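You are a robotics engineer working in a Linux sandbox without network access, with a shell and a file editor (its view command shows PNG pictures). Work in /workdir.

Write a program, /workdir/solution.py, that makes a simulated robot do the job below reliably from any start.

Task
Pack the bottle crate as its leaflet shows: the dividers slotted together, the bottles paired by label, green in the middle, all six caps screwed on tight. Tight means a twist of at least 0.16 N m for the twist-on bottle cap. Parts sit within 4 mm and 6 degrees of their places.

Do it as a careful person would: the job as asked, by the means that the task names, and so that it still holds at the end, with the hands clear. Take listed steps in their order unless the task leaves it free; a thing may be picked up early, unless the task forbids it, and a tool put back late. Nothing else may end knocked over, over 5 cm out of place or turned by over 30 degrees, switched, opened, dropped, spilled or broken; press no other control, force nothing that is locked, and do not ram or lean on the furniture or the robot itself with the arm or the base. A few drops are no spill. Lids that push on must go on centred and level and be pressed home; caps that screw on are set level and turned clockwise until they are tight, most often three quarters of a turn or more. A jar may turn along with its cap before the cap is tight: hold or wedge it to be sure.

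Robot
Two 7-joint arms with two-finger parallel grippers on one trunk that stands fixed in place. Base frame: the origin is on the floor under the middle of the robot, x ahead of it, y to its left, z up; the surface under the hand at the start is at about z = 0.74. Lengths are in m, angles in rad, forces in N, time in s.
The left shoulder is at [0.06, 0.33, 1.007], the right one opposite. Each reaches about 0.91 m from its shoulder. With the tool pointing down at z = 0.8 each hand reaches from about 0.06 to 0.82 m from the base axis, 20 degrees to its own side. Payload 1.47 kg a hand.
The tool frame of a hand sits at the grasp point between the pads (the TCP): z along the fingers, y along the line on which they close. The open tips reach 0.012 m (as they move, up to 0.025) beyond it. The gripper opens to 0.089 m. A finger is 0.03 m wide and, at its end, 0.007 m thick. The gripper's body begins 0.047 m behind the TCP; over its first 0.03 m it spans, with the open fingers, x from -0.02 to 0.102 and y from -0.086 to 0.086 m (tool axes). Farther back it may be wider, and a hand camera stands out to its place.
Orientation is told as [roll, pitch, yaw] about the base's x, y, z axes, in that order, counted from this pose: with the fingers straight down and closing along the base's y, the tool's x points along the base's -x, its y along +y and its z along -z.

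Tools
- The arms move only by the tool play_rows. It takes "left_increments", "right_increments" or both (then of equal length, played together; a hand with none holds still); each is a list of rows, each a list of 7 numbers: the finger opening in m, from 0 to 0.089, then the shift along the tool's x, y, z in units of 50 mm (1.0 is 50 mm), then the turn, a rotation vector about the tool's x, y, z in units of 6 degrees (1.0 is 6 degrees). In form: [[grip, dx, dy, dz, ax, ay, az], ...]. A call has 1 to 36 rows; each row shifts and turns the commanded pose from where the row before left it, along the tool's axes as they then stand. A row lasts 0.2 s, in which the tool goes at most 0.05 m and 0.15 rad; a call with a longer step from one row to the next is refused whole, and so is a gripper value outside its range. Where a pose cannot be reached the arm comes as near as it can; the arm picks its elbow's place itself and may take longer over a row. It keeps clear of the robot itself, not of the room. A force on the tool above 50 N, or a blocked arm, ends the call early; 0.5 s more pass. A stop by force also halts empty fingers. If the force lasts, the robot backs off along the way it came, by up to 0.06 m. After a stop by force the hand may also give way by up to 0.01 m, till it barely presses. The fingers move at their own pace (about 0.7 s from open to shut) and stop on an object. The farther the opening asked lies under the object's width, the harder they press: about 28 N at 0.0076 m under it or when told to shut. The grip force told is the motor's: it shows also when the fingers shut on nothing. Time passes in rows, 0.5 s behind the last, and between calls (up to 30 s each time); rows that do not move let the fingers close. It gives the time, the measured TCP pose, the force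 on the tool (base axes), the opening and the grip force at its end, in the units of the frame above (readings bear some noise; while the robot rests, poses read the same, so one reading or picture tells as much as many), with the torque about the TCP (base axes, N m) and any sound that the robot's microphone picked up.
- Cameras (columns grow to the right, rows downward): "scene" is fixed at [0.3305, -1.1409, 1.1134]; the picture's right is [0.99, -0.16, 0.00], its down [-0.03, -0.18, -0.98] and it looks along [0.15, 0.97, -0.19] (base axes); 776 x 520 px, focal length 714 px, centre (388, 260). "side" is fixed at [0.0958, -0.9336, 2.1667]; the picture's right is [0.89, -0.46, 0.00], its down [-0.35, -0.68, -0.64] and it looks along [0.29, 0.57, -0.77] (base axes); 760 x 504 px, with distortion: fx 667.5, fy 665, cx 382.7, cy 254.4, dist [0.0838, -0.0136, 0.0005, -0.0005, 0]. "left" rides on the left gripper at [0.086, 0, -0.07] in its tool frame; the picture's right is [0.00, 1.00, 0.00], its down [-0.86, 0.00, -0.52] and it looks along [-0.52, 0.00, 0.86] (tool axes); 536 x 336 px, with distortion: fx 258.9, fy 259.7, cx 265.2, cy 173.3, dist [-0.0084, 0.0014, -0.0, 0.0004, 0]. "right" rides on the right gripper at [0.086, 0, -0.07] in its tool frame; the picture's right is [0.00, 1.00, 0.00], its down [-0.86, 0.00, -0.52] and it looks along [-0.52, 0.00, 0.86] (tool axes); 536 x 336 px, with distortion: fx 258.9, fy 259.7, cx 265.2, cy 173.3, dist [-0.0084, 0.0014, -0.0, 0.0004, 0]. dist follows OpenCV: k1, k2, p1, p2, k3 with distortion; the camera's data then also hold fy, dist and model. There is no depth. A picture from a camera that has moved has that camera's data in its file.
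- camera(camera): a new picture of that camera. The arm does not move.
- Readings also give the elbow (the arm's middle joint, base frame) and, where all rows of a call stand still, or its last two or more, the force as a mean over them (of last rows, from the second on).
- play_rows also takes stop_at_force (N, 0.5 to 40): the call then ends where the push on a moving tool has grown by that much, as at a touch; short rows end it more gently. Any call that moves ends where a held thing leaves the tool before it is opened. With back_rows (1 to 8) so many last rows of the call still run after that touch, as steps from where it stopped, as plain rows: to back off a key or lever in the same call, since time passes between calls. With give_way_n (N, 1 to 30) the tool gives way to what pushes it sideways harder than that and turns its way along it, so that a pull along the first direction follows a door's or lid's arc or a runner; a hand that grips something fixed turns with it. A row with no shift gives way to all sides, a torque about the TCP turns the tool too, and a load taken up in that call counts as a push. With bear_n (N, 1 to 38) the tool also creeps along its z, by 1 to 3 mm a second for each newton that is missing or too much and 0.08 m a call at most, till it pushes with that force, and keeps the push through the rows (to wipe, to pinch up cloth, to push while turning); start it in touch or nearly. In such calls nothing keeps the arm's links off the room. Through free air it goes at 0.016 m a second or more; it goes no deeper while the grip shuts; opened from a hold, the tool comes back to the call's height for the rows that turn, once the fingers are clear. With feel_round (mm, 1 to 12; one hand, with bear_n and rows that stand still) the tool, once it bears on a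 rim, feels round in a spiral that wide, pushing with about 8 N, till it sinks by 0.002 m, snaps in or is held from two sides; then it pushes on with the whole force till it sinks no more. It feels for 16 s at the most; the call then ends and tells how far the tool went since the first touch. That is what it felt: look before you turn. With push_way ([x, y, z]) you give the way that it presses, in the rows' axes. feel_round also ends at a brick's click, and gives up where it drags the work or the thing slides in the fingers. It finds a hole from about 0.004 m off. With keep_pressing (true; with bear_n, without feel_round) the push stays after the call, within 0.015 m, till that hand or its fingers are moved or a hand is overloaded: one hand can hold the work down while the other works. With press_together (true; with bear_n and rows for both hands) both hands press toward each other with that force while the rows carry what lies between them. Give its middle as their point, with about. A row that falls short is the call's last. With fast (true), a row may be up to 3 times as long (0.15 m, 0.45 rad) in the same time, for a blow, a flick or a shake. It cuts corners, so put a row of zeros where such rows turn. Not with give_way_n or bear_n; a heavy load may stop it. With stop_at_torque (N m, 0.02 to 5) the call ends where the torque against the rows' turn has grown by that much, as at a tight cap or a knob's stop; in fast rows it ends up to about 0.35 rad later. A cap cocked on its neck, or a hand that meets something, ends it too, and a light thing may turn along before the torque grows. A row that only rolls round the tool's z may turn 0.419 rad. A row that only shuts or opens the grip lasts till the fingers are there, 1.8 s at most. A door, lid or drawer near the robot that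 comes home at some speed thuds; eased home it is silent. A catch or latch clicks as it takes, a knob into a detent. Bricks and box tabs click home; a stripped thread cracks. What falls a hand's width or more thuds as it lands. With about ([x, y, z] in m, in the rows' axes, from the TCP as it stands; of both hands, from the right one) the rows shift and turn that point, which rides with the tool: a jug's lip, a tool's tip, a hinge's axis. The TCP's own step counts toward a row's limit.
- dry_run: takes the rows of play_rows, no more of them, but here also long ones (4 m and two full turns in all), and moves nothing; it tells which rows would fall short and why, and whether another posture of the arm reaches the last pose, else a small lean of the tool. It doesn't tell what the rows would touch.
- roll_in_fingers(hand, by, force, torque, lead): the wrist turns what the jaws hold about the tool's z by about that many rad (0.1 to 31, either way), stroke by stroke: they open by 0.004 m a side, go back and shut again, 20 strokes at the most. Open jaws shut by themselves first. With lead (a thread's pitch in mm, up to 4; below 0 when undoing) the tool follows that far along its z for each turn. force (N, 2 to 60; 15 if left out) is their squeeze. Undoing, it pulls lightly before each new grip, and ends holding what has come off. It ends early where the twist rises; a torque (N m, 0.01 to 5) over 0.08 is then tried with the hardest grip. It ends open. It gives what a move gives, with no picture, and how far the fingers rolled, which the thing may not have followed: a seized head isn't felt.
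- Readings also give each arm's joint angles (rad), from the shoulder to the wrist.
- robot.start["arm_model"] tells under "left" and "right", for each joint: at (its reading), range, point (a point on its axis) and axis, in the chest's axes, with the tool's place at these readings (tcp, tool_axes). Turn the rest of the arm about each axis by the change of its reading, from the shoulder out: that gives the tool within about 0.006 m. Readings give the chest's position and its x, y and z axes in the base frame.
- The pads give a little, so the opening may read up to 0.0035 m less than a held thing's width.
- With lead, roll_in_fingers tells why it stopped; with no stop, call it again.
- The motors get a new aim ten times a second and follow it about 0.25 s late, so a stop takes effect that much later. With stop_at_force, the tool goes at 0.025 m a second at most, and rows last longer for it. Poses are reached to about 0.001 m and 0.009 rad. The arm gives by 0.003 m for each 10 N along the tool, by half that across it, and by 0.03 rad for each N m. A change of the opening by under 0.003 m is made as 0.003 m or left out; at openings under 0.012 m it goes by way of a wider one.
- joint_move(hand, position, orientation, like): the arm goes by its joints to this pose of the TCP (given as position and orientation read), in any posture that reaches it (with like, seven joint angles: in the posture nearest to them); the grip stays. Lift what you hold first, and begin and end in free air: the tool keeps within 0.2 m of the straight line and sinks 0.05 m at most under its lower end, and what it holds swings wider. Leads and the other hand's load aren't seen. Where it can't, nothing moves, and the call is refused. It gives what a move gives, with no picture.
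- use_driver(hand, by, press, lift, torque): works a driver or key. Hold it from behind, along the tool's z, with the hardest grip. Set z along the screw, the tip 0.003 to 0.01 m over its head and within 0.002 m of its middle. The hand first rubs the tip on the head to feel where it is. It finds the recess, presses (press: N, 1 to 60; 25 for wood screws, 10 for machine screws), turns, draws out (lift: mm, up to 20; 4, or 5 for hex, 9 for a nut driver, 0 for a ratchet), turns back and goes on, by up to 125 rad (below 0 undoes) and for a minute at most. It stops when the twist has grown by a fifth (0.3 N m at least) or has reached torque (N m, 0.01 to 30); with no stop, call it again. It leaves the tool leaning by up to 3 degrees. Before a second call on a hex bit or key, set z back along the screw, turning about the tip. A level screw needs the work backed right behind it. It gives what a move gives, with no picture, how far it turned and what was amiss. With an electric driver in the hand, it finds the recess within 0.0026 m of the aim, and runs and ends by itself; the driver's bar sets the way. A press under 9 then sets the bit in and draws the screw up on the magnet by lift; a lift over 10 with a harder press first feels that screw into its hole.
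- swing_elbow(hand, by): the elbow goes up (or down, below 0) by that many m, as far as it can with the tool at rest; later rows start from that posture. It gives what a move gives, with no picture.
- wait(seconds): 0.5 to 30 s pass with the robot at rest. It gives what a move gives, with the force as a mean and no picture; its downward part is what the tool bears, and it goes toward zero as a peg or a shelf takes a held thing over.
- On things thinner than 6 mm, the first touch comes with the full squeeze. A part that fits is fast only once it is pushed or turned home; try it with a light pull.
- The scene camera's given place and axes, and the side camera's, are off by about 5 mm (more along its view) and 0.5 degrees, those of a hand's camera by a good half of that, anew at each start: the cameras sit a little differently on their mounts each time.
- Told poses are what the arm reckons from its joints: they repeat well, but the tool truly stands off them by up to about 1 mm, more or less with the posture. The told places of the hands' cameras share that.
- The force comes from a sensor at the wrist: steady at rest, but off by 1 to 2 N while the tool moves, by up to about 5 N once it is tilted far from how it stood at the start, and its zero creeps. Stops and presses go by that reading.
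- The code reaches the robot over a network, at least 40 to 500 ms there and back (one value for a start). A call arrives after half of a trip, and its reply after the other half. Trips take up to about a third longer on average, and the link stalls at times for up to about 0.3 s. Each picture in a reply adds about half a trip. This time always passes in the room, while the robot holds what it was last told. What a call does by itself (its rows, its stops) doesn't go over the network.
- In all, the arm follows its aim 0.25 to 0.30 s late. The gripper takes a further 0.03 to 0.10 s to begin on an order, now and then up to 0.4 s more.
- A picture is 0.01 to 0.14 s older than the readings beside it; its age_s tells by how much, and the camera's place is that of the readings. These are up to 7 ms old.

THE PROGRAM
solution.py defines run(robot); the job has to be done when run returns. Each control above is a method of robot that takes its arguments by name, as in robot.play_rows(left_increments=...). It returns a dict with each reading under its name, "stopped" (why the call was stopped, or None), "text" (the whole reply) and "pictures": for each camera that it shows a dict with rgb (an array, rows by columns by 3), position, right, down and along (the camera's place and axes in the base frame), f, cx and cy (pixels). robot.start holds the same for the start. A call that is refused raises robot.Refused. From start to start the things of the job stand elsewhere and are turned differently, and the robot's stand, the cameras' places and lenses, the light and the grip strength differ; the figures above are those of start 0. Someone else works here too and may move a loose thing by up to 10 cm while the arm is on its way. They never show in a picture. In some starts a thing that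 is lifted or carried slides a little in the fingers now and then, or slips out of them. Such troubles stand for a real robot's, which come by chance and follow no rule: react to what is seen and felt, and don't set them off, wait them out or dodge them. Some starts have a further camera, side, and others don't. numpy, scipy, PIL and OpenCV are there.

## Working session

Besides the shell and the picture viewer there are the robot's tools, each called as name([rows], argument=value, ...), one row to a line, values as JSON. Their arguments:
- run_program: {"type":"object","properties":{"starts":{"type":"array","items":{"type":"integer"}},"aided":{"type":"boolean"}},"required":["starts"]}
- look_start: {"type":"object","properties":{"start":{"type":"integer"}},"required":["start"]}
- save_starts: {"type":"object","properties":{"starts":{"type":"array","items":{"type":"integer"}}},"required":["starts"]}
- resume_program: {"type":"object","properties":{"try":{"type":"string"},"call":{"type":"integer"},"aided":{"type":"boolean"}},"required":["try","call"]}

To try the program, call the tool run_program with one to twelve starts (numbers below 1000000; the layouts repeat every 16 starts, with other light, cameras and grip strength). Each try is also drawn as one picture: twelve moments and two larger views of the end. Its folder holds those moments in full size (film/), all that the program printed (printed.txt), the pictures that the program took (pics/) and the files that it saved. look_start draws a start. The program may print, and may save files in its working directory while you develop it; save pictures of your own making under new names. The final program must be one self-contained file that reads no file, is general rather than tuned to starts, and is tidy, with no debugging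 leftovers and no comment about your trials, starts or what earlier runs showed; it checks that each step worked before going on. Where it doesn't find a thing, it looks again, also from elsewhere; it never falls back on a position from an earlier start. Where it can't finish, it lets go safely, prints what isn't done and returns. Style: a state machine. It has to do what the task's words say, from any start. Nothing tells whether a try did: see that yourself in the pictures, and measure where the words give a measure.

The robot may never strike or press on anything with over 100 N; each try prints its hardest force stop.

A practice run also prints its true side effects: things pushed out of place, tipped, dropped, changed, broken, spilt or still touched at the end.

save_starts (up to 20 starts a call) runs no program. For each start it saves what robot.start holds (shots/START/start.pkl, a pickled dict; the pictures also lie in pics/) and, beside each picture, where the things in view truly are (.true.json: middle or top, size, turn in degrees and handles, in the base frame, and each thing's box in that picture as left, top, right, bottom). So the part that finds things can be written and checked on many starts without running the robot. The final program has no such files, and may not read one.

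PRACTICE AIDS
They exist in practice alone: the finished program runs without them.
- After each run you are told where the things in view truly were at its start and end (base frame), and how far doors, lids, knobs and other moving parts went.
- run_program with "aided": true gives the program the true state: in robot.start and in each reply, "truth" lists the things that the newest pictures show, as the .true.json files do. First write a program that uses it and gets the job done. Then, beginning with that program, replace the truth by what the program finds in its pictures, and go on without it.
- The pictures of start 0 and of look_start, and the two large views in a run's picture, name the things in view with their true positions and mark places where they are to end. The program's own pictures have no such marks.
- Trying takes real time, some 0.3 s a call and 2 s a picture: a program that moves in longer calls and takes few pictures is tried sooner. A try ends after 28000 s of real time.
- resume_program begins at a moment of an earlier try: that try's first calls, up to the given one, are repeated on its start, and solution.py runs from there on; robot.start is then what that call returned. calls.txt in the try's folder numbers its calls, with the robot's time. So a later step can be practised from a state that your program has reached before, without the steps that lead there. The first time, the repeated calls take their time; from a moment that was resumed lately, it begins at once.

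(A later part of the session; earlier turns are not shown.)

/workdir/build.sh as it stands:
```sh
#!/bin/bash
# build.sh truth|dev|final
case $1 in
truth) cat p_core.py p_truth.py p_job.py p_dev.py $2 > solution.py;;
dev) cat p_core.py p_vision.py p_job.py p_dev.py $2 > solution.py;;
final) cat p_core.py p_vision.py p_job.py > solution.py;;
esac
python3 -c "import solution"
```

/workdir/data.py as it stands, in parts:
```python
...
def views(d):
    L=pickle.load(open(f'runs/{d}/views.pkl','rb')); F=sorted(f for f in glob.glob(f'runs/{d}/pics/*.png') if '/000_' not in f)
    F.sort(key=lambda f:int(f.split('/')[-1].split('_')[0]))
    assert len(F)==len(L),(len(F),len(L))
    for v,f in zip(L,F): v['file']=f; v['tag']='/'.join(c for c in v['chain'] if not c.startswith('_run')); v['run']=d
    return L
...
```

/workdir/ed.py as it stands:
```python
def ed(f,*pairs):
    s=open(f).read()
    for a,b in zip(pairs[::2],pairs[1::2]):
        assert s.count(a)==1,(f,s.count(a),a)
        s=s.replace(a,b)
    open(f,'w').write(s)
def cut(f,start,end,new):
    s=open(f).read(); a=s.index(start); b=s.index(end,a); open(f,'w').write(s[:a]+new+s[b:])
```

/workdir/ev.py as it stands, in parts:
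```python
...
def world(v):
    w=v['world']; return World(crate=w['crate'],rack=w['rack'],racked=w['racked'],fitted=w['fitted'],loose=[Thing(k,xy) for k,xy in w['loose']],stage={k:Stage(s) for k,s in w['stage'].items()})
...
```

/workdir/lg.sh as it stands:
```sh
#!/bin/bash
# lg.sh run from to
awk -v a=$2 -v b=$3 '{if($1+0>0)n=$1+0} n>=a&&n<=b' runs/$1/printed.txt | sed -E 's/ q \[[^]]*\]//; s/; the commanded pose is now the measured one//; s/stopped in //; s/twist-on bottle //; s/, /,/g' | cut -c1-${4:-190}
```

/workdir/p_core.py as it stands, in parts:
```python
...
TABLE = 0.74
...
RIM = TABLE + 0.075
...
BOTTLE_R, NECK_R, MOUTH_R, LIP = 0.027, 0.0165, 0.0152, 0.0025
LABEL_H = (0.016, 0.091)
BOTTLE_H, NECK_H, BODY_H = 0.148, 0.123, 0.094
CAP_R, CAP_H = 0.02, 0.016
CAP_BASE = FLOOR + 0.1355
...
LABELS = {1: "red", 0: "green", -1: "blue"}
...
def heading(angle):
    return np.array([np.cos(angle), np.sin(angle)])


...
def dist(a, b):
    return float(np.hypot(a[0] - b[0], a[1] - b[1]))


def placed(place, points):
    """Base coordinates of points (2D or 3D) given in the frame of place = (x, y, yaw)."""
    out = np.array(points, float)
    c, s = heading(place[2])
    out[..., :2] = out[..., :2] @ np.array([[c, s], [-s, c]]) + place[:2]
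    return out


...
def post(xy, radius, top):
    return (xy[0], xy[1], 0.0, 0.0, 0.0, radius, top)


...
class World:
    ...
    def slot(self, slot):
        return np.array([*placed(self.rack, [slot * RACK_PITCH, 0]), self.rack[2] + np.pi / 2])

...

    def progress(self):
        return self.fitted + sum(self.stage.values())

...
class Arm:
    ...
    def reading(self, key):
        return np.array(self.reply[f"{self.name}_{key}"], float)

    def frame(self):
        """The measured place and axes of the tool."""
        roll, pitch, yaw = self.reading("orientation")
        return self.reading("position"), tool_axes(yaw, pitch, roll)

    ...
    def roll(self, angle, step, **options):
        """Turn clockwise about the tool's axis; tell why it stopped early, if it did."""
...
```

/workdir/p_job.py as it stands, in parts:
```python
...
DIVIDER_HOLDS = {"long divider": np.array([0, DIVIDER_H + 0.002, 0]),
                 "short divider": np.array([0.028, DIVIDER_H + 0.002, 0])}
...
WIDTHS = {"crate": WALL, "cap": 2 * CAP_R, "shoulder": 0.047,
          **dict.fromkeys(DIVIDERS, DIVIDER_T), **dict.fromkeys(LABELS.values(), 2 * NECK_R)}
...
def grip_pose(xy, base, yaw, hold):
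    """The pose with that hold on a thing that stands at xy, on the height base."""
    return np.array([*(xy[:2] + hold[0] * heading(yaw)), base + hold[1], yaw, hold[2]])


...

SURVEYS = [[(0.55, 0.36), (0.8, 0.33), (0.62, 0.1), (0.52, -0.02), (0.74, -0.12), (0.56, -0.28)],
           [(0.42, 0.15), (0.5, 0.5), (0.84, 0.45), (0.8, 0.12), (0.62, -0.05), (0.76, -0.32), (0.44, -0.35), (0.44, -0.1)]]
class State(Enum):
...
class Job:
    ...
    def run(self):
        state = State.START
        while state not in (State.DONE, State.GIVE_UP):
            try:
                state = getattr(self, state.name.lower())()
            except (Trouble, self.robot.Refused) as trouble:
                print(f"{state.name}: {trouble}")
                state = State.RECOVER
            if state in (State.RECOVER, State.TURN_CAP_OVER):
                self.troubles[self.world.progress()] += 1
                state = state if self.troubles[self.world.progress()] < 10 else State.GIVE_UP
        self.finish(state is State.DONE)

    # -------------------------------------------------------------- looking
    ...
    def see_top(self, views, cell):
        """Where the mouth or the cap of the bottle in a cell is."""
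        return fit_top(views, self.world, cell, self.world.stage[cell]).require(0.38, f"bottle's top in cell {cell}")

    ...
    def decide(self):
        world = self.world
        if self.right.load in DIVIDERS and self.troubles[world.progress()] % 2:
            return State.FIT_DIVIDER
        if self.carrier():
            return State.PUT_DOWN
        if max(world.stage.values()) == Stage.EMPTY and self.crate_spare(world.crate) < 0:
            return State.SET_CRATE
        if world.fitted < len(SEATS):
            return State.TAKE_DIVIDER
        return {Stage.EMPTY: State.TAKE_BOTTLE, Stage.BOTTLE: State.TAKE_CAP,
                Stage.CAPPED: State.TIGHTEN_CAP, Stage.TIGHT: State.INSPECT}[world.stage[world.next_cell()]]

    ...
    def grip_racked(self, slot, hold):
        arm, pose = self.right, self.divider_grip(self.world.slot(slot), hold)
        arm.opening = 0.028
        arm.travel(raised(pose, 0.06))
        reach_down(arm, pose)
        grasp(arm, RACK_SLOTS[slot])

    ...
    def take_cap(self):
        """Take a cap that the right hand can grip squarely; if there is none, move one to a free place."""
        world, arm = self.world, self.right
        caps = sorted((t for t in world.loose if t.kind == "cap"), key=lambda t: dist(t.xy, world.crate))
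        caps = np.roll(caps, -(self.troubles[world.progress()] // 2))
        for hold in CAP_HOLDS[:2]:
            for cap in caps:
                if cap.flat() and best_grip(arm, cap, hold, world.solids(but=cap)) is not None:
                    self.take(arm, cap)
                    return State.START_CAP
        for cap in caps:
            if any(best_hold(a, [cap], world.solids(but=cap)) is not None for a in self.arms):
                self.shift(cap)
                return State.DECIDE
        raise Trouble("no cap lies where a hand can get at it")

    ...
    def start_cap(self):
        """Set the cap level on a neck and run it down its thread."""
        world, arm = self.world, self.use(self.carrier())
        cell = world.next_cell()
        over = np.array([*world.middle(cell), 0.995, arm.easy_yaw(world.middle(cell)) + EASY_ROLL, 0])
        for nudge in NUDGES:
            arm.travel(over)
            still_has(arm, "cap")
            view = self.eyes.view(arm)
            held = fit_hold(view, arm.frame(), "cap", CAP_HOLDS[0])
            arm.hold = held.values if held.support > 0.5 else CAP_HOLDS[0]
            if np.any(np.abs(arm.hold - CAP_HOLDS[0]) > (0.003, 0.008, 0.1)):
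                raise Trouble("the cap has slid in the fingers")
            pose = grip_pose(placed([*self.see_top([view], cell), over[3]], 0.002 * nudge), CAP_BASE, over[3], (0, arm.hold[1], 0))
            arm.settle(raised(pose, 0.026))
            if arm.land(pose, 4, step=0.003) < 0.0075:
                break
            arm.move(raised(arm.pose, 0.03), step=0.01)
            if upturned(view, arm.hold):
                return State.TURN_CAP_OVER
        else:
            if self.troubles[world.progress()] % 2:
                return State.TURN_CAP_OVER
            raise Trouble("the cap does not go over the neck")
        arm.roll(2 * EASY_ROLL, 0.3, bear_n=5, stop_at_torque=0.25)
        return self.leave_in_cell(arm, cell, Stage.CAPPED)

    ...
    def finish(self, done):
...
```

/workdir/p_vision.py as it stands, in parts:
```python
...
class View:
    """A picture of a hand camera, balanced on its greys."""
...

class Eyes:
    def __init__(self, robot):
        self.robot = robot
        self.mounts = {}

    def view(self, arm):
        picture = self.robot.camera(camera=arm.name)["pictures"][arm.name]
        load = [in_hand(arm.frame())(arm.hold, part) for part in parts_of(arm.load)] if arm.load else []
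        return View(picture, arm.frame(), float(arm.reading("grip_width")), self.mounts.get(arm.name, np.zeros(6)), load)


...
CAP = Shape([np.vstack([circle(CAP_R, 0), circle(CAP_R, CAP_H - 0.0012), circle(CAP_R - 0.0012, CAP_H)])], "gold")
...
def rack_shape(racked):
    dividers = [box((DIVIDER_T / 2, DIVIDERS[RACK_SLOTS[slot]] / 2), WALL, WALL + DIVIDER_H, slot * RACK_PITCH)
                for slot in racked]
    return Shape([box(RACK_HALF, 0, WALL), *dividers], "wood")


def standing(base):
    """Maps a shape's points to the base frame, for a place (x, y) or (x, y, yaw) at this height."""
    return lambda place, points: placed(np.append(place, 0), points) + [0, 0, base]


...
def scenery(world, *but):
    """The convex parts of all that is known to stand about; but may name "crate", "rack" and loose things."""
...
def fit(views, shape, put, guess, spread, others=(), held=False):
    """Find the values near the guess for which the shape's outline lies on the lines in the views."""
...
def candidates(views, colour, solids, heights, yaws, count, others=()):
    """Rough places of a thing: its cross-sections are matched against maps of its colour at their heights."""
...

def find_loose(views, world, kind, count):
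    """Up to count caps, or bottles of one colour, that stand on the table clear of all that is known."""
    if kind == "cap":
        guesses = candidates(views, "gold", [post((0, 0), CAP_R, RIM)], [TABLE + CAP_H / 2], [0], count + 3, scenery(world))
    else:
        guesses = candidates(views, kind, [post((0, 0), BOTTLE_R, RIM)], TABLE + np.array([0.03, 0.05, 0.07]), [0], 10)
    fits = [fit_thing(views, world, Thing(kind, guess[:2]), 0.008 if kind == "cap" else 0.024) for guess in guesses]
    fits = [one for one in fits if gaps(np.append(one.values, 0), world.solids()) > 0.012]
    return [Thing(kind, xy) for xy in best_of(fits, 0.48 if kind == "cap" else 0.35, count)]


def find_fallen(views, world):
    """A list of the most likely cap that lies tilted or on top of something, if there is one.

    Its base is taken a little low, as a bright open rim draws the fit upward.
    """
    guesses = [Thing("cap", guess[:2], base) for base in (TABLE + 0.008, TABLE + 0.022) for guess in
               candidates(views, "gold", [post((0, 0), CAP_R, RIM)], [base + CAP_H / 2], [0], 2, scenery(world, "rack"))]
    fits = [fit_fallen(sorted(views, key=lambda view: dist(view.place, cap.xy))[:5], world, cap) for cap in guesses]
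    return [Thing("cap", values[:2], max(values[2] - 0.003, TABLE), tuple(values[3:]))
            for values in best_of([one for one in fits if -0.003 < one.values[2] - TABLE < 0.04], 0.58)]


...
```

```bash
cd /workdir && f() { ./lg.sh $1 $2 $3 230 | sed -E 's/ T \[[^]]*\]//' ; echo; }; f 019_start514 128 131; f 019_start514 214 216; f 019_start439 279 281; f 018_start320 142 144; grep -h "left the tool" runs/0*/printed.txt | grep -E '^[0-9]' | sed -E 's/ F \[.* w / w /; s/ q \[[^]]*\]//; s/: the held.*//' | cut -c1-150
```

```text
128 235 take_divider/lift/move R [0.7125,-0.244,0.8267] [0,0,-90] F [0.1,0.3,-0.1] w 0.0027 24.9 
129 237 take_divider/move R [0.7127,-0.2436,0.845] [0,0,-90] F [0.2,0.0,0.0] w 0.0027 24.8 
130 238 fit_divider/stand_divider/see_hold/travel/move R [0.6947,-0.2252,0.9803] [0,0,-96] F [0.0,0.1,-0.3] w 0.0 22.4 row 6 (right hand): the held thing left the tool
FIT_DIVIDER: row 6 (right hand): the held thing left the tool
131 240 recover/clear_hands/jaws R [0.6947,-0.2252,0.9801] [0,0,-96] F [0.0,-0.1,0.0] w 0.012 0.1 

214 386 take_bottle/take/lift/move L [0.5539,0.4104,0.9028] [0,20,154] F [-0.3,-0.3,-3.0] w 0.034 27.5 
215 388 place_bottle/home_in/travel/move L [0.5541,0.4109,1.0143] [0,20,154] F [-0.2,0.1,0.8] w 0.0 22.1 row 3 (left hand): the held thing left the tool
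PLACE_BOTTLE: row 3 (left hand): the held thing left the tool
216 389 recover/clear_hands/jaws L [0.5542,0.411,1.014] [0,20,154] F [-0.5,0.0,1.1] w 0.012 0.0 

279 554 take_bottle/take/lift/move L [0.8383,0.4109,0.9029] [0,35,-174] F [0.0,0.2,-3.8] w 0.0328 24.8 
280 556 place_bottle/home_in/travel/move L [0.8382,0.4103,1.0254] [0,35,-174] F [0.5,0.4,-0.5] w 0.0 15.9 row 4 (left hand): the held thing left the tool
PLACE_BOTTLE: row 4 (left hand): the held thing left the tool
281 557 recover/clear_hands/jaws L [0.8382,0.4102,1.0254] [0,35,-174] F [-0.1,0.4,-0.1] w 0.0119 0.2 

142 268 take_divider/lift/move R [0.6672,-0.2138,0.8269] [0,0,-81] F [-0.3,-0.5,-0.5] w 0.0027 20.3 
143 269 take_divider/move R [0.6669,-0.2139,0.845] [0,0,-81] F [-0.2,-0.3,-0.3] w 0.0 17.0 row 3 (right hand): the held thing left the tool
TAKE_DIVIDER: row 3 (right hand): the held thing left the tool
144 270 recover/clear_hands/jaws R [0.6669,-0.2139,0.8449] [0,0,-81] F [-0.3,-0.4,-0.5] w 0.012 0.0 

223 343 place_bottle/home_in/travel/move L [0.7717, 0.5094, 0.9996] [0, 25, -166] w 0.0 21.4 stopped in row 4 (left hand)
141 257 place_bottle/home_in/travel/move L [0.5533, 0.3481, 1.0246] [0, 20, 147] w 0.0 21.9 stopped in row 4 (left hand)
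343 589 start_cap/travel/move R [0.5232, -0.1621, 0.9639] [0, 0, -169] w 0.0 20.3 heard: thud | stopped in row 16 (right hand)
384 715 start_cap/travel/move R [0.51, -0.1745, 0.9721] [0, 0, -126] w 0.0 5.9 heard: thud | stopped in row 22 (right hand)
539 957 put_down/stand/travel/move R [0.5131, -0.2843, 0.9828] [1, 6, -178] w 0.0 16.2 heard: thud | stopped in row 5 (right hand)
199 390 place_bottle/home_in/travel/move L [0.6482, 0.35, 1.0554] [0, 20, -178] w 0.0 15.9 stopped in row 4 (left hand)
135 245 fit_divider/divider_seated/move R [0.539, -0.0296, 0.8639] [0, 0, -90] w 0.0021 0.1 stopped in row 1 (right hand)
141 258 recover/divider_seated/move R [0.5398, -0.0294, 0.8648] [0, 0, -90] w 0.0021 0.1 stopped in row 1 (right hand)
147 331 fit_divider/divider_seated/move R [0.6016, 0.0293, 0.8631] [0, 0, 90] w 0.002 0.0 stopped in row 1 (right hand)
153 348 recover/divider_seated/move R [0.6024, -0.0266, 0.8629] [0, 0, -90] w 0.002 0.0 stopped in row 1 (right hand)
394 851 start_cap/travel/move R [0.5093, -0.1602, 0.9736] [0, 0, -109] w 0.0 20.1 heard: thud | stopped in row 23 (right hand)
155 306 fit_divider/divider_seated/move R [0.5333, -0.0089, 0.8635] [0, 0, -90] w 0.0021 0.0 stopped in row 1 (right hand)
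56 102 set_crate/shift/stand/travel/move R [0.4147, 0.0827, 0.9161] [0, 0, -135] w 0.0 21.9 stopped in row 5 (right hand)
165 302 fit_divider/divider_seated/move R [0.5316, -0.0123, 0.8649] [0, 0, -91] w 0.002 0.0 stopped in row 1 (right hand)
285 492 place_bottle/home_in/travel/move L [0.582, 0.3176, 1.0247] [0, 20, 179] w 0.0 21.1 stopped in row 4 (left hand)
381 745 put_down/stand/travel/move R [0.4905, -0.1984, 0.9384] [0, 0, -178] w 0.0 22.5 heard: thud | stopped in row 11 (right hand)
178 370 fit_divider/divider_seated/move R [0.505, 0.0176, 0.8639] [0, 0, -90] w 0.002 0.1 stopped in row 1 (right hand)
150 256 fit_divider/divider_seated/move R [0.5109, -0.0156, 0.8634] [0, 0, 90] w 0.0021 0.1 stopped in row 1 (right hand)
156 272 recover/divider_seated/move R [0.5108, -0.0155, 0.8643] [0, 0, 90] w 0.0021 0.0 stopped in row 1 (right hand)
54 102 set_crate/shift/stand/travel/move R [0.5194, -0.2083, 0.9359] [0, 0, -2] w 0.0 17.7 heard: thud | stopped in row 14 (right hand)
113 196 fit_divider/divider_seated/move R [0.5475, 0.028, 0.8615] [0, 0, -163] w 0.0015 0.0 stopped in row 1 (right hand)
161 285 fit_divider/divider_seated/move R [0.5716, 0.0642, 0.8652] [0, 0, 107] w 0.0019 0.0 stopped in row 1 (right hand)
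386 664 start_cap/travel/move R [0.5611, -0.1436, 0.9611] [0, 0, 180] w 0.0004 3.2 heard: thud | stopped in row 14 (right hand)
532 934 start_cap/travel/move R [0.4696, -0.1725, 0.9655] [0, 0, -85] w 0.0 22.3 heard: thud | stopped in row 12 (right hand)
55 106 set_crate/shift/stand/move R [0.5059, -0.2143, 0.8189] [0, 0, -97] w 0.0 17.1 stopped in row 25 (right hand)
173 336 fit_divider/divider_seated/move R [0.5389, -0.0281, 0.8649] [0, 0, -90] w 0.0021 0.1 stopped in row 1 (right hand)
143 269 take_divider/move R [0.6669, -0.2139, 0.845] [0, 0, -81] w 0.0 17.0 stopped in row 3 (right hand)
417 781 start_cap/travel/move R [0.541, -0.172, 0.9698] [1, 0, -151] w 0.0 19.4 heard: thud | stopped in row 18 (right hand)
280 556 place_bottle/home_in/travel/move L [0.8382, 0.4103, 1.0254] [0, 35, -174] w 0.0 15.9 stopped in row 4 (left hand)
130 238 fit_divider/stand_divider/see_hold/travel/move R [0.6947, -0.2252, 0.9803] [0, 0, -96] w 0.0 22.4 stopped in row 6 (right hand)
215 388 place_bottle/home_in/travel/move L [0.5541, 0.4109, 1.0143] [0, 20, 154] w 0.0 22.1 stopped in row 3 (left hand)
```

```bash
cd /workdir && ./build.sh final && awk 'length>120{print FILENAME":"FNR": "$0}' p_core.py p_vision.py p_job.py; python3 - <<'E'
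import ast,re
s=open('/workdir/solution.py').read(); t=ast.parse(s)
names=set()
for n in ast.walk(t):
    if isinstance(n,(ast.FunctionDef,ast.ClassDef)): names.add(n.name)
    if isinstance(n,ast.Name) and isinstance(n.ctx,ast.Store): names.add(n.id)
print([n for n in names if len(re.findall(r'\b'+n+r'\b',s))<2 and n.upper() not in s])
for f in ast.walk(t):
    if isinstance(f,ast.FunctionDef):
        st={n.id for n in ast.walk(f) if isinstance(n,ast.Name) and isinstance(n.ctx,ast.Store)}|{a.arg for a in f.args.args}
        ld={n.id for n in ast.walk(f) if isinstance(n,ast.Name) and isinstance(n.ctx,ast.Load)}
        if st-ld-{'_'}: print(f.name,st-ld-{'_'})
E
```

```text
p_vision.py:74:         return View(picture, arm.frame(), float(arm.reading("grip_width")), self.mounts.get(arm.name, np.zeros(6)), load)
p_vision.py:177:     for wanted, radius, height, is_mouth in ((shape.label, BOTTLE_R, LABEL_H[1], False), (shape.mouth, MOUTH_R, BOTTLE_H, True)):
p_vision.py:330:     return fit(views, rack_shape(world.racked), standing(TABLE), world.rack, (0.015, 0.015, 0.12), scenery(world, "rack"))
p_vision.py:343:     tilts = [(0, 0)] + [angle * heading(turn) for angle, count in ((0.6, 8), (1.4, 4)) for turn in np.arange(count) * np.pi / 4]
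p_vision.py:345:     return max((fit(views, CAP, lying, [*cap.xy, cap.base, *tilt], (0.008, 0.008, 0.008, 0.3, 0.3), others) for tilt in tilts),
p_vision.py:394:         guesses = candidates(views, "gold", [post((0, 0), CAP_R, RIM)], [TABLE + CAP_H / 2], [0], count + 3, scenery(world))
p_vision.py:408:                candidates(views, "gold", [post((0, 0), CAP_R, RIM)], [base + CAP_H / 2], [0], 2, scenery(world, "rack"))]
p_job.py:54:     return abs(arm.reading("grip_width") - WIDTHS[kind]) < 0.0014 + 0.07 * WIDTHS[kind] and arm.reading("grasp_force") > 5
p_job.py:99:            [(0.42, 0.15), (0.5, 0.5), (0.84, 0.45), (0.8, 0.12), (0.62, -0.05), (0.76, -0.32), (0.44, -0.35), (0.44, -0.1)]]
p_job.py:461:         self.grip_racked(min(world.racked, key=lambda s: dist(world.slot(s), arm.shoulder)), DIVIDER_HOLDS["long divider"])
p_job.py:528:         bottle = min((t for t in world.loose if t.kind == LABELS[cell[0]]), key=lambda t: dist(t.xy, self.left.shoulder))
p_job.py:621:             pose = grip_pose(placed([*self.see_top([view], cell), over[3]], 0.002 * nudge), CAP_BASE, over[3], (0, arm.hold[1], 0))
p_job.py:713:             views = [self.look_down(self.use(arm), placed(world.crate, [0.07 * end, 0]), 1.0, 0.5 * end) for end in (-1, 1)]
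[]
candidates {'score'}
```

```bash
cd /workdir && python3 - <<'E'
from ed import *
ed('p_vision.py',
'''        return View(picture, arm.frame(), float(arm.reading("grip_width")), self.mounts.get(arm.name, np.zeros(6)), load)''',
'''        mount = self.mounts.get(arm.name, np.zeros(6))
        return View(picture, arm.frame(), float(arm.reading("grip_width")), mount, load)''',
'''class Eyes:
''','''class Eyes:
    """The hand cameras, with the corrections of their mounts."""

''',
'''    for wanted, radius, height, is_mouth in ((shape.label, BOTTLE_R, LABEL_H[1], False), (shape.mouth, MOUTH_R, BOTTLE_H, True)):''',
'''    rings = (shape.label, BOTTLE_R, LABEL_H[1], False), (shape.mouth, MOUTH_R, BOTTLE_H, True)
    for wanted, radius, height, is_mouth in rings:''',
'''    return fit(views, rack_shape(world.racked), standing(TABLE), world.rack, (0.015, 0.015, 0.12), scenery(world, "rack"))''',
'''    shape = rack_shape(world.racked)
    return fit(views, shape, standing(TABLE), world.rack, (0.015, 0.015, 0.12), scenery(world, "rack"))''',
'''    tilts = [(0, 0)] + [angle * heading(turn) for angle, count in ((0.6, 8), (1.4, 4)) for turn in np.arange(count) * np.pi / 4]
    others = scenery(world, cap, "rack")
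    return max((fit(views, CAP, lying, [*cap.xy, cap.base, *tilt], (0.008, 0.008, 0.008, 0.3, 0.3), others) for tilt in tilts),
''',
'''    tilts = [angle * heading(k * np.pi / 4) for angle, count in ((0, 1), (0.6, 8), (1.4, 4)) for k in range(count)]
    spread, others = (0.008, 0.008, 0.008, 0.3, 0.3), scenery(world, cap, "rack")
    return max((fit(views, CAP, lying, [*cap.xy, cap.base, *tilt], spread, others) for tilt in tilts),
''',
'''        guesses = candidates(views, "gold", [post((0, 0), CAP_R, RIM)], [TABLE + CAP_H / 2], [0], count + 3, scenery(world))''',
'''        guesses = cap_candidates(views, TABLE, count + 3, scenery(world))''',
'''for base in (TABLE + 0.008, TABLE + 0.022) for guess in
               candidates(views, "gold", [post((0, 0), CAP_R, RIM)], [base + CAP_H / 2], [0], 2, scenery(world, "rack"))]''',
'''for base in (TABLE + 0.008, TABLE + 0.022)
               for guess in cap_candidates(views, base, 2, scenery(world, "rack"))]''',
'''def find_loose(''','''def cap_candidates(views, base, count, others):
    return candidates(views, "gold", [post((0, 0), CAP_R, RIM)], [base + CAP_H / 2], [0], count, others)


def find_loose(''')
ed('p_job.py',
'''    return abs(arm.reading("grip_width") - WIDTHS[kind]) < 0.0014 + 0.07 * WIDTHS[kind] and arm.reading("grasp_force") > 5''',
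'''    width = WIDTHS[kind]
    return abs(arm.reading("grip_width") - width) < 0.0014 + 0.07 * width and arm.reading("grasp_force") > 5''',
'''(0.8, 0.12), (0.62, -0.05),''','''(0.8, 0.12),
            (0.62, -0.05),''',
'''SURVEYS = ''','''# The points of the table that are looked at from above: a first round, and a second if something is missing.
SURVEYS = ''',
'''        self.grip_racked(min(world.racked, key=lambda s: dist(world.slot(s), arm.shoulder)), DIVIDER_HOLDS["long divider"])''',
'''        nearest = min(world.racked, key=lambda slot: dist(world.slot(slot), arm.shoulder))
        self.grip_racked(nearest, DIVIDER_HOLDS["long divider"])''',
'''        bottle = min((t for t in world.loose if t.kind == LABELS[cell[0]]), key=lambda t: dist(t.xy, self.left.shoulder))''',
'''        bottle = world.nearest(LABELS[cell[0]], self.left.shoulder)[0]''',
'''        caps = sorted((t for t in world.loose if t.kind == "cap"), key=lambda t: dist(t.xy, world.crate))
        caps = np.roll(caps, -(self.troubles[world.progress()] // 2))''',
'''        caps = np.roll(world.nearest("cap", world.crate), -(self.setbacks() // 2))''',
'''            pose = grip_pose(placed([*self.see_top([view], cell), over[3]], 0.002 * nudge), CAP_BASE, over[3], (0, arm.hold[1], 0))''',
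'''            mouth = placed([*self.see_top([view], cell), over[3]], 0.002 * nudge)
            pose = grip_pose(mouth, CAP_BASE, over[3], (0, arm.hold[1], 0))''',
'''1.0, 0.5 * end) for end in (-1, 1)]''','''1.0, 0.5 * end)
                     for end in (-1, 1)]''',
'''                state = state if self.troubles[self.world.progress()] < 10 else State.GIVE_UP
        self.finish(state is State.DONE)
''','''                state = state if self.setbacks() < 10 else State.GIVE_UP
        self.finish(state is State.DONE)

    def setbacks(self):
        """How often the present step of the job has gone wrong."""
        return self.troubles[self.world.progress()]
''',
'''DIVIDERS and self.troubles[world.progress()] % 2''','''DIVIDERS and self.setbacks() % 2''',
'''            if self.troubles[world.progress()] % 2:''','''            if self.setbacks() % 2:''',
'''            except (Trouble, self.robot.Refused) as trouble:
                print(f"{state.name}''','''            except (Trouble, self.robot.Refused, np.linalg.LinAlgError) as trouble:
                print(f"{state.name}''')
ed('p_core.py',
'''    def progress(self):''','''    def nearest(self, kind, xy):
        """The loose things of a kind, the nearest to xy first."""
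        return sorted((thing for thing in self.loose if thing.kind == kind), key=lambda thing: dist(thing.xy, xy))

    def progress(self):''')
E
./build.sh dev; cat > cw.py <<'E'
# things that jumped on the table while no hand was on them
import sys,os; from data import *
for d in sorted(os.listdir('runs')):
    if d[:3] not in sys.argv[1:] or not os.path.exists(f'runs/{d}/views.pkl'): continue
    known=[]; 
    V=views(d); first=[]
    for v in V[:6]:
        for t in v['truth']: 
            if not any(t['name']==k['name'] and np.hypot(*np.subtract(t['centre'],k['centre'])[:2])<.01 for k in first): first.append(t)
    for i,v in enumerate(V[6:],6):
        w=v['world']; spots=[xy for k,xy in w['loose']]+([w['crate'][:2]] if w['crate'] is not None else [])
        for t in v['truth']:
            z=t['centre'][2]; ontable=abs(z-{'ate':.777,'cap':.748,'tle':.814}.get(t['name'][-3:],0))<.002
            if ontable and t['tilt']<3 and not any(t['name']==k['name'] and np.hypot(*np.subtract(t['centre'],k['centre'])[:2])<.015 for k in first):
                first.append(t)
                if not any(np.hypot(*(s-t['centre'][:2]))<.015 for s in spots): print(d,v['n'],v['tag'][-30:],'| prev',V[i-1]['tag'][-28:],t['name'][-12:],t['centre'][:2])
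E
python3 cw.py 014 017 019
```

```text
014_start8 66 survey/look_down | prev set_crate/home_in bottle crate [0.629, 0.107]
017_start113 357 take_cap/take | prev take_cap/take/home_in n bottle cap [0.55, -0.364]
017_start113 361 survey/look_down | prev take_cap/take n bottle cap [0.566, -0.373]
017_start147 285 take_cap/take | prev take_cap/take/home_in n bottle cap [0.551, -0.099]
017_start219 311 take_cap/take | prev take_cap/take/home_in n bottle cap [0.452, -0.066]
019_start414 77 survey/look_down | prev set_crate/home_in bottle crate [0.494, 0.146]
019_start470 286 survey/look_down | prev take_cap/take n bottle cap [0.493, -0.098]
019_start497 247 take_cap/take | prev take_cap/take/home_in n bottle cap [0.509, -0.119]
```

run_program(starts=[404,556,612,617,634,651,669,686,693,706,727,744], aided=true)

```text
start 404: the program ran to its end; ended at 867 s after 532 calls; force stops 0; side effects: none; picture: runs/021_start404/film.png
truly, at the start (base frame, m): bottle crate middle [0.537, 0.0, 0.777], turned -96.0 degrees; long divider middle [0.645, -0.298, 0.779], turned -88.0 degrees; short divider middle [0.561, -0.301, 0.779], turned -88.0 degrees; short divider middle [0.603, -0.299, 0.779], turned -88.0 degrees; ripe mango bottle middle [0.627, 0.187, 0.814], turned -64.0 degrees; ripe mango bottle middle [0.432, 0.377, 0.814], turned 8.0 degrees; green mango bottle middle [0.367, 0.13, 0.814], turned -2.0 degrees; green mango bottle middle [0.741, 0.326, 0.814], turned 8.0 degrees; mango milk bottle middle [0.545, 0.287, 0.814], turned -176.0 degrees; mango milk bottle middle [0.465, 0.164, 0.814], turned -155.0 degrees; twist-on bottle cap middle [0.361, -0.024, 0.748], turned 110.0 degrees; twist-on bottle cap middle [0.376, -0.249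, 0.748], turned -18.0 degrees; twist-on bottle cap middle [0.355, -0.361, 0.748], turned -68.0 degrees; twist-on bottle cap middle [0.563, -0.177, 0.748], turned 1.0 degrees; twist-on bottle cap middle [0.487, -0.245, 0.748], turned -21.0 degrees; twist-on bottle cap middle [0.42, -0.365, 0.748], turned -172.0 degrees
truly, at the end (base frame, m): bottle crate middle [0.535, -0.002, 0.777], turned -180.0 degrees; long divider middle [0.535, -0.002, 0.779], turned -180.0 degrees; short divider middle [0.503, -0.002, 0.779], turned -90.0 degrees; short divider middle [0.566, -0.002, 0.779], turned -90.0 degrees; ripe mango bottle middle [0.597, 0.032, 0.822], turned -135.0 degrees; ripe mango bottle middle [0.597, -0.033, 0.822], turned -38.0 degrees; green mango bottle middle [0.534, -0.032, 0.822], turned 24.0 degrees; green mango bottle middle [0.536, 0.03, 0.822], turned 6.0 degrees; mango milk bottle middle [0.47, 0.03, 0.822], turned 149.0 degrees; mango milk bottle middle [0.471, -0.034, 0.822], turned 163.0 degrees; twist-on bottle cap middle [0.597, -0.033, 0.891], turned -122.0 degrees; twist-on bottle cap middle [0.536, 0.03, 0.891], turned -147.0 degrees; twist-on bottle cap middle [0.47, 0.03, 0.891], turned 167.0 degrees; twist-on bottle cap middle [0.597, 0.032, 0.891], turned -16.0 degrees; twist-on bottle cap middle [0.534, -0.032, 0.891], turned -78.0 degrees; twist-on bottle cap middle [0.471, -0.034, 0.891], turned 125.0 degrees
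                                                                                                                                                                                                                                                                                                                                                                                                                                                                                                                                                                                                                                                                                                                                                                                                                                                                                                                                                                                                                                                                                                                                                                                                                                                                                                                                                                                                                                                                                                                                                                                                                                                                                                                                                                                                                                                                                                                                                                                                                                                                                                                                                                                                                                                                                                                                                                                                                                                                                                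                                                troubles {} calls 532 pics 87 clock 867.2 real 1202

start 556: the program ran to its end; ended at 921 s after 562 calls; force stops 0; side effects: none; picture: runs/021_start556/film.png
truly, at the start (base frame, m): bottle crate middle [0.612, -0.054, 0.777], turned 165.0 degrees; long divider middle [0.757, -0.302, 0.779], turned -78.0 degrees; short divider middle [0.675, -0.32, 0.779], turned -78.0 degrees; short divider middle [0.716, -0.311, 0.779], turned -78.0 degrees; ripe mango bottle middle [0.784, 0.136, 0.814], turned 120.0 degrees; ripe mango bottle middle [0.557, 0.345, 0.814], turned -7.0 degrees; green mango bottle middle [0.517, 0.195, 0.814], turned 3.0 degrees; green mango bottle middle [0.649, 0.288, 0.814], turned -10.0 degrees; mango milk bottle middle [0.789, 0.236, 0.814], turned -127.0 degrees; mango milk bottle middle [0.633, 0.119, 0.814], turned -47.0 degrees; twist-on bottle cap middle [0.525, -0.185, 0.748], turned -90.0 degrees; twist-on bottle cap middle [0.501, -0.253, 0.748], turned -9.0 degrees; twist-on bottle cap middle [0.504, -0.35, 0.748], turned 61.0 degrees; twist-on bottle cap middle [0.601, -0.184, 0.748], turned -87.0 degrees; twist-on bottle cap middle [0.607, -0.248, 0.748], turned -91.0 degrees; twist-on bottle cap middle [0.57, -0.341, 0.748], turned -11.0 degrees
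truly, at the end (base frame, m): bottle crate middle [0.57, 0.0, 0.777], turned 180.0 degrees; long divider middle [0.57, 0.0, 0.779], turned 0.0 degrees; short divider middle [0.539, 0.0, 0.779], turned 90.0 degrees; short divider middle [0.601, -0.001, 0.779], turned 90.0 degrees; ripe mango bottle middle [0.633, 0.032, 0.822], turned 11.0 degrees; ripe mango bottle middle [0.632, -0.033, 0.822], turned -51.0 degrees; green mango bottle middle [0.569, -0.032, 0.822], turned 10.0 degrees; green mango bottle middle [0.571, 0.034, 0.822], turned -20.0 degrees; mango milk bottle middle [0.508, 0.031, 0.822], turned -127.0 degrees; mango milk bottle middle [0.507, -0.032, 0.822], turned -36.0 degrees; twist-on bottle cap middle [0.633, 0.032, 0.891], turned -106.0 degrees; twist-on bottle cap middle [0.571, 0.034, 0.891], turned -21.0 degrees; twist-on bottle cap middle [0.508, 0.031, 0.891], turned 21.0 degrees; twist-on bottle cap middle [0.632, -0.033, 0.891], turned -100.0 degrees; twist-on bottle cap middle [0.569, -0.032, 0.891], turned -141.0 degrees; twist-on bottle cap middle [0.507, -0.032, 0.891], turned -84.0 degrees
                                                                                                                                                                                                                                                                                                                                                                                                                                                                                                                                                                                                                                                                                                                                                                                                                                                                                                                                                                                                                                                                                                                                                                                                                                                                                                      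                                                                                                                                                                                                                                                                                                                                                                                                                                                                                                                                                                                                                                                                                                                                                                                                                                                                                                                                                                                                                                                                                                                                                                                                                                      troubles {0: 1} calls 562 pics 94 clock 920.7 real 1356

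start 612: the program ran to its end; ended at 1136 s after 559 calls; force stops 0; side effects: none; picture: runs/021_start612/film.png
truly, at the start (base frame, m): bottle crate middle [0.537, 0.0, 0.777], turned -96.0 degrees; long divider middle [0.645, -0.298, 0.779], turned -88.0 degrees; short divider middle [0.561, -0.301, 0.779], turned -88.0 degrees; short divider middle [0.603, -0.299, 0.779], turned -88.0 degrees; ripe mango bottle middle [0.627, 0.187, 0.814], turned -64.0 degrees; ripe mango bottle middle [0.432, 0.377, 0.814], turned 8.0 degrees; green mango bottle middle [0.367, 0.13, 0.814], turned -2.0 degrees; green mango bottle middle [0.741, 0.326, 0.814], turned 8.0 degrees; mango milk bottle middle [0.545, 0.287, 0.814], turned -176.0 degrees; mango milk bottle middle [0.465, 0.164, 0.814], turned -155.0 degrees; twist-on bottle cap middle [0.361, -0.024, 0.748], turned 110.0 degrees; twist-on bottle cap middle [0.376, -0.249, 0.748], turned -18.0 degrees; twist-on bottle cap middle [0.355, -0.361, 0.748], turned -68.0 degrees; twist-on bottle cap middle [0.563, -0.177, 0.748], turned 1.0 degrees; twist-on bottle cap middle [0.487, -0.245, 0.748], turned -21.0 degrees; twist-on bottle cap middle [0.42, -0.365, 0.748], turned -172.0 degrees
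truly, at the end (base frame, m): bottle crate middle [0.543, 0.0, 0.777], turned -179.0 degrees; long divider middle [0.543, 0.0, 0.779], turned -179.0 degrees; short divider middle [0.512, 0.0, 0.779], turned -89.0 degrees; short divider middle [0.574, 0.0, 0.779], turned -90.0 degrees; ripe mango bottle middle [0.605, 0.032, 0.822], turned -115.0 degrees; ripe mango bottle middle [0.606, -0.031, 0.822], turned -35.0 degrees; green mango bottle middle [0.544, -0.031, 0.822], turned 9.0 degrees; green mango bottle middle [0.542, 0.031, 0.822], turned 7.0 degrees; mango milk bottle middle [0.479, 0.032, 0.822], turned 147.0 degrees; mango milk bottle middle [0.479, -0.032, 0.822], turned 164.0 degrees; twist-on bottle cap middle [0.605, 0.032, 0.891], turned -113.0 degrees; twist-on bottle cap middle [0.542, 0.031, 0.891], turned -147.0 degrees; twist-on bottle cap middle [0.479, 0.032, 0.891], turned 164.0 degrees; twist-on bottle cap middle [0.606, -0.031, 0.891], turned -134.0 degrees; twist-on bottle cap middle [0.544, -0.031, 0.891], turned -75.0 degrees; twist-on bottle cap middle [0.479, -0.032, 0.891], turned 124.0 degrees
                                                                                                                                                                                                                                                                                                                                                                                                                                                                                                                                                                                                                                                                                                                                                                                                                                                                                                                                                                                                                                                                                                                                                                                                                                                                                                  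                                                                                                                                                                                                                                                                                                                                                                                                                                                                                                                                                                                                                                                                                                                                                                                                                                                                                                                                                                                                                                                                                                                                                                                                                                         troubles {1: 1} calls 559 pics 94 clock 1135.6 real 1520

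start 617: the program ran to its end; ended at 1331 s after 740 calls; force stops 0; side effects: none; picture: runs/021_start617/film.png
truly, at the start (base frame, m): bottle crate middle [0.604, 0.13, 0.777], turned 53.0 degrees; long divider middle [0.714, -0.15, 0.779], turned -107.0 degrees; short divider middle [0.633, -0.125, 0.779], turned -107.0 degrees; short divider middle [0.673, -0.138, 0.779], turned -107.0 degrees; ripe mango bottle middle [0.685, 0.301, 0.814], turned 173.0 degrees; ripe mango bottle middle [0.588, 0.462, 0.814], turned -70.0 degrees; green mango bottle middle [0.48, 0.398, 0.814], turned -2.0 degrees; green mango bottle middle [0.72, 0.498, 0.814], turned 134.0 degrees; mango milk bottle middle [0.774, 0.416, 0.814], turned 87.0 degrees; mango milk bottle middle [0.596, 0.316, 0.814], turned -17.0 degrees; twist-on bottle cap middle [0.401, 0.154, 0.748], turned -14.0 degrees; twist-on bottle cap middle [0.402, -0.122, 0.748], turned -76.0 degrees; twist-on bottle cap middle [0.442, -0.207, 0.748], turned -83.0 degrees; twist-on bottle cap middle [0.55, -0.076, 0.748], turned -91.0 degrees; twist-on bottle cap middle [0.4, -0.043, 0.748], turned -179.0 degrees; twist-on bottle cap middle [0.485, -0.072, 0.748], turned -124.0 degrees
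truly, at the end (base frame, m): bottle crate middle [0.5, 0.092, 0.777], turned 0.0 degrees; long divider middle [0.5, 0.092, 0.779], turned 180.0 degrees; short divider middle [0.469, 0.093, 0.779], turned -90.0 degrees; short divider middle [0.531, 0.092, 0.779], turned -90.0 degrees; ripe mango bottle middle [0.563, 0.122, 0.822], turned 97.0 degrees; ripe mango bottle middle [0.563, 0.061, 0.822], turned -118.0 degrees; green mango bottle middle [0.501, 0.062, 0.822], turned -30.0 degrees; green mango bottle middle [0.5, 0.123, 0.822], turned 106.0 degrees; mango milk bottle middle [0.438, 0.125, 0.822], turned 68.0 degrees; mango milk bottle middle [0.438, 0.06, 0.822], turned -58.0 degrees; twist-on bottle cap middle [0.438, 0.06, 0.891], turned -113.0 degrees; twist-on bottle cap middle [0.5, 0.123, 0.891], turned -97.0 degrees; twist-on bottle cap middle [0.438, 0.125, 0.891], turned -157.0 degrees; twist-on bottle cap middle [0.501, 0.062, 0.891], turned -109.0 degrees; twist-on bottle cap middle [0.563, 0.122, 0.891], turned 168.0 degrees; twist-on bottle cap middle [0.563, 0.061, 0.891], turned 129.0 degrees
                                                                                                                                                                                                                                                                                                                                                                                                                                                                                                                                                                                                                                                                                                                                                                                                                                                                                                                                                                                                                                                                                                                                                                                                                                                                                                            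                                                                                                                                                                                                                                                                                                                                                                                                                                                                                                                                                                                                                                                                                                                                                                                                                                                                                                                                                                                                                                                                                                                                                                                                                 troubles {0: 1, 5: 5, 14: 1} calls 740 pics 172 clock 1331.2 real 1737

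start 634: the program ran to its end; ended at 1067 s after 557 calls; force stops 0; side effects: none; picture: runs/021_start634/film.png
truly, at the start (base frame, m): bottle crate middle [0.636, 0.145, 0.777], turned -87.0 degrees; long divider middle [0.717, -0.119, 0.779], turned -78.0 degrees; short divider middle [0.635, -0.136, 0.779], turned -78.0 degrees; short divider middle [0.676, -0.128, 0.779], turned -78.0 degrees; ripe mango bottle middle [0.749, 0.302, 0.814], turned -109.0 degrees; ripe mango bottle middle [0.512, 0.494, 0.814], turned 84.0 degrees; green mango bottle middle [0.659, 0.417, 0.814], turned -25.0 degrees; green mango bottle middle [0.825, 0.541, 0.814], turned -171.0 degrees; mango milk bottle middle [0.798, 0.401, 0.814], turned -178.0 degrees; mango milk bottle middle [0.588, 0.304, 0.814], turned 38.0 degrees; twist-on bottle cap middle [0.511, 0.036, 0.748], turned -128.0 degrees; twist-on bottle cap middle [0.46, -0.094, 0.748], turned -116.0 degrees; twist-on bottle cap middle [0.454, -0.182, 0.748], turned 137.0 degrees; twist-on bottle cap middle [0.553, -0.028, 0.748], turned -93.0 degrees; twist-on bottle cap middle [0.552, -0.1, 0.748], turned -126.0 degrees; twist-on bottle cap middle [0.532, -0.188, 0.748], turned 164.0 degrees
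truly, at the end (base frame, m): bottle crate middle [0.541, 0.045, 0.777], turned 1.0 degrees; long divider middle [0.541, 0.044, 0.779], turned -179.0 degrees; short divider middle [0.511, 0.044, 0.779], turned -89.0 degrees; short divider middle [0.573, 0.045, 0.779], turned -89.0 degrees; ripe mango bottle middle [0.603, 0.075, 0.822], turned 174.0 degrees; ripe mango bottle middle [0.603, 0.013, 0.822], turned 48.0 degrees; green mango bottle middle [0.542, 0.013, 0.822], turned -38.0 degrees; green mango bottle middle [0.541, 0.075, 0.822], turned 155.0 degrees; mango milk bottle middle [0.477, 0.075, 0.822], turned 170.0 degrees; mango milk bottle middle [0.478, 0.013, 0.822], turned 32.0 degrees; twist-on bottle cap middle [0.541, 0.075, 0.891], turned 2.0 degrees; twist-on bottle cap middle [0.603, 0.075, 0.891], turned -145.0 degrees; twist-on bottle cap middle [0.477, 0.075, 0.891], turned 11.0 degrees; twist-on bottle cap middle [0.542, 0.013, 0.891], turned -88.0 degrees; twist-on bottle cap middle [0.603, 0.013, 0.891], turned 120.0 degrees; twist-on bottle cap middle [0.478, 0.013, 0.891], turned 122.0 degrees
                                                                                                                                                                                                                                                                                                                                                                                                                                                                                                                                                                                                                                                                                                                                                                                                                                                                                                                                                                                                                                                                                                                                                                                                                                                                                                       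                                                                                                                                                                                                                                                                                                                                                                                                                                                                                                                                                                                                                                                                                                                                                                                                                                                                                                                                                                                                                                                                                                                                                                                                                                    troubles {0: 1} calls 557 pics 97 clock 1067.0 real 1449

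start 651: the program ran to its end; ended at 1069 s after 609 calls; force stops 0; side effects: none; picture: runs/021_start651/film.png
truly, at the start (base frame, m): bottle crate middle [0.636, 0.135, 0.777], turned 2.0 degrees; long divider middle [0.737, -0.147, 0.779], turned -98.0 degrees; short divider middle [0.653, -0.135, 0.779], turned -98.0 degrees; short divider middle [0.695, -0.141, 0.779], turned -98.0 degrees; ripe mango bottle middle [0.676, 0.271, 0.814], turned 175.0 degrees; ripe mango bottle middle [0.545, 0.497, 0.814], turned -47.0 degrees; green mango bottle middle [0.581, 0.41, 0.814], turned -9.0 degrees; green mango bottle middle [0.739, 0.49, 0.814], turned 175.0 degrees; mango milk bottle middle [0.688, 0.388, 0.814], turned 163.0 degrees; mango milk bottle middle [0.584, 0.267, 0.814], turned 93.0 degrees; twist-on bottle cap middle [0.471, 0.057, 0.748], turned -41.0 degrees; twist-on bottle cap middle [0.476, -0.131, 0.748], turned 154.0 degrees; twist-on bottle cap middle [0.451, -0.202, 0.748], turned -133.0 degrees; twist-on bottle cap middle [0.619, -0.028, 0.748], turned 164.0 degrees; twist-on bottle cap middle [0.551, 0.006, 0.748], turned -44.0 degrees; twist-on bottle cap middle [0.576, -0.204, 0.748], turned 26.0 degrees
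truly, at the end (base frame, m): bottle crate middle [0.538, 0.045, 0.777], turned 0.0 degrees; long divider middle [0.538, 0.046, 0.779], turned 180.0 degrees; short divider middle [0.507, 0.046, 0.779], turned -90.0 degrees; short divider middle [0.569, 0.045, 0.779], turned -91.0 degrees; ripe mango bottle middle [0.601, 0.078, 0.822], turned 81.0 degrees; ripe mango bottle middle [0.602, 0.014, 0.822], turned -88.0 degrees; green mango bottle middle [0.537, 0.015, 0.822], turned -19.0 degrees; green mango bottle middle [0.538, 0.078, 0.822], turned 141.0 degrees; mango milk bottle middle [0.477, 0.078, 0.822], turned 160.0 degrees; mango milk bottle middle [0.475, 0.015, 0.822], turned 57.0 degrees; twist-on bottle cap middle [0.538, 0.078, 0.891], turned 66.0 degrees; twist-on bottle cap middle [0.537, 0.015, 0.891], turned 145.0 degrees; twist-on bottle cap middle [0.477, 0.078, 0.891], turned -145.0 degrees; twist-on bottle cap middle [0.602, 0.014, 0.891], turned 168.0 degrees; twist-on bottle cap middle [0.601, 0.078, 0.891], turned -96.0 degrees; twist-on bottle cap middle [0.475, 0.015, 0.891], turned -39.0 degrees
                                                                                                                                                                                                                                                                                                                                                                                                                                                                                                                                                                                                                                                                                                                                                                                                                                                                                                                                                                                                                                                                                                                                                                                                                                                                                                      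                                                                                                                                                                                                                                                                                                                                                                                                                                                                                                                                                                                                                                                                                                                                                                                                                                                                                                                                                                                                                                                                                                                                                                                                                                    troubles {0: 1} calls 609 pics 101 clock 1068.9 real 1513

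start 669: the program ran to its end; ended at 913 s after 550 calls; force stops 0; side effects: none; picture: runs/021_start669/film.png
truly, at the start (base frame, m): bottle crate middle [0.624, -0.105, 0.777], turned 170.0 degrees; long divider middle [0.693, -0.306, 0.779], turned -98.0 degrees; short divider middle [0.61, -0.294, 0.779], turned -98.0 degrees; short divider middle [0.651, -0.3, 0.779], turned -98.0 degrees; ripe mango bottle middle [0.606, 0.107, 0.814], turned -6.0 degrees; ripe mango bottle middle [0.469, 0.315, 0.814], turned 56.0 degrees; green mango bottle middle [0.412, 0.185, 0.814], turned -8.0 degrees; green mango bottle middle [0.833, 0.212, 0.814], turned -142.0 degrees; mango milk bottle middle [0.583, 0.205, 0.814], turned 105.0 degrees; mango milk bottle middle [0.484, 0.067, 0.814], turned 14.0 degrees; twist-on bottle cap middle [0.45, -0.097, 0.748], turned 81.0 degrees; twist-on bottle cap middle [0.458, -0.31, 0.748], turned -124.0 degrees; twist-on bottle cap middle [0.426, -0.39, 0.748], turned -46.0 degrees; twist-on bottle cap middle [0.422, -0.206, 0.748], turned 144.0 degrees; twist-on bottle cap middle [0.543, -0.277, 0.748], turned -85.0 degrees; twist-on bottle cap middle [0.526, -0.358, 0.748], turned -10.0 degrees
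truly, at the end (base frame, m): bottle crate middle [0.54, -0.044, 0.777], turned 180.0 degrees; long divider middle [0.54, -0.044, 0.779], turned 180.0 degrees; short divider middle [0.51, -0.043, 0.779], turned 90.0 degrees; short divider middle [0.572, -0.045, 0.779], turned -90.0 degrees; ripe mango bottle middle [0.604, -0.013, 0.822], turned -72.0 degrees; ripe mango bottle middle [0.602, -0.076, 0.822], turned 14.0 degrees; green mango bottle middle [0.541, -0.076, 0.822], turned 7.0 degrees; green mango bottle middle [0.54, -0.014, 0.822], turned -167.0 degrees; mango milk bottle middle [0.478, -0.012, 0.822], turned 72.0 degrees; mango milk bottle middle [0.478, -0.077, 0.822], turned -34.0 degrees; twist-on bottle cap middle [0.602, -0.076, 0.891], turned 88.0 degrees; twist-on bottle cap middle [0.54, -0.014, 0.891], turned 100.0 degrees; twist-on bottle cap middle [0.478, -0.012, 0.891], turned -63.0 degrees; twist-on bottle cap middle [0.604, -0.013, 0.891], turned 128.0 degrees; twist-on bottle cap middle [0.541, -0.076, 0.891], turned -170.0 degrees; twist-on bottle cap middle [0.478, -0.077, 0.891], turned -71.0 degrees
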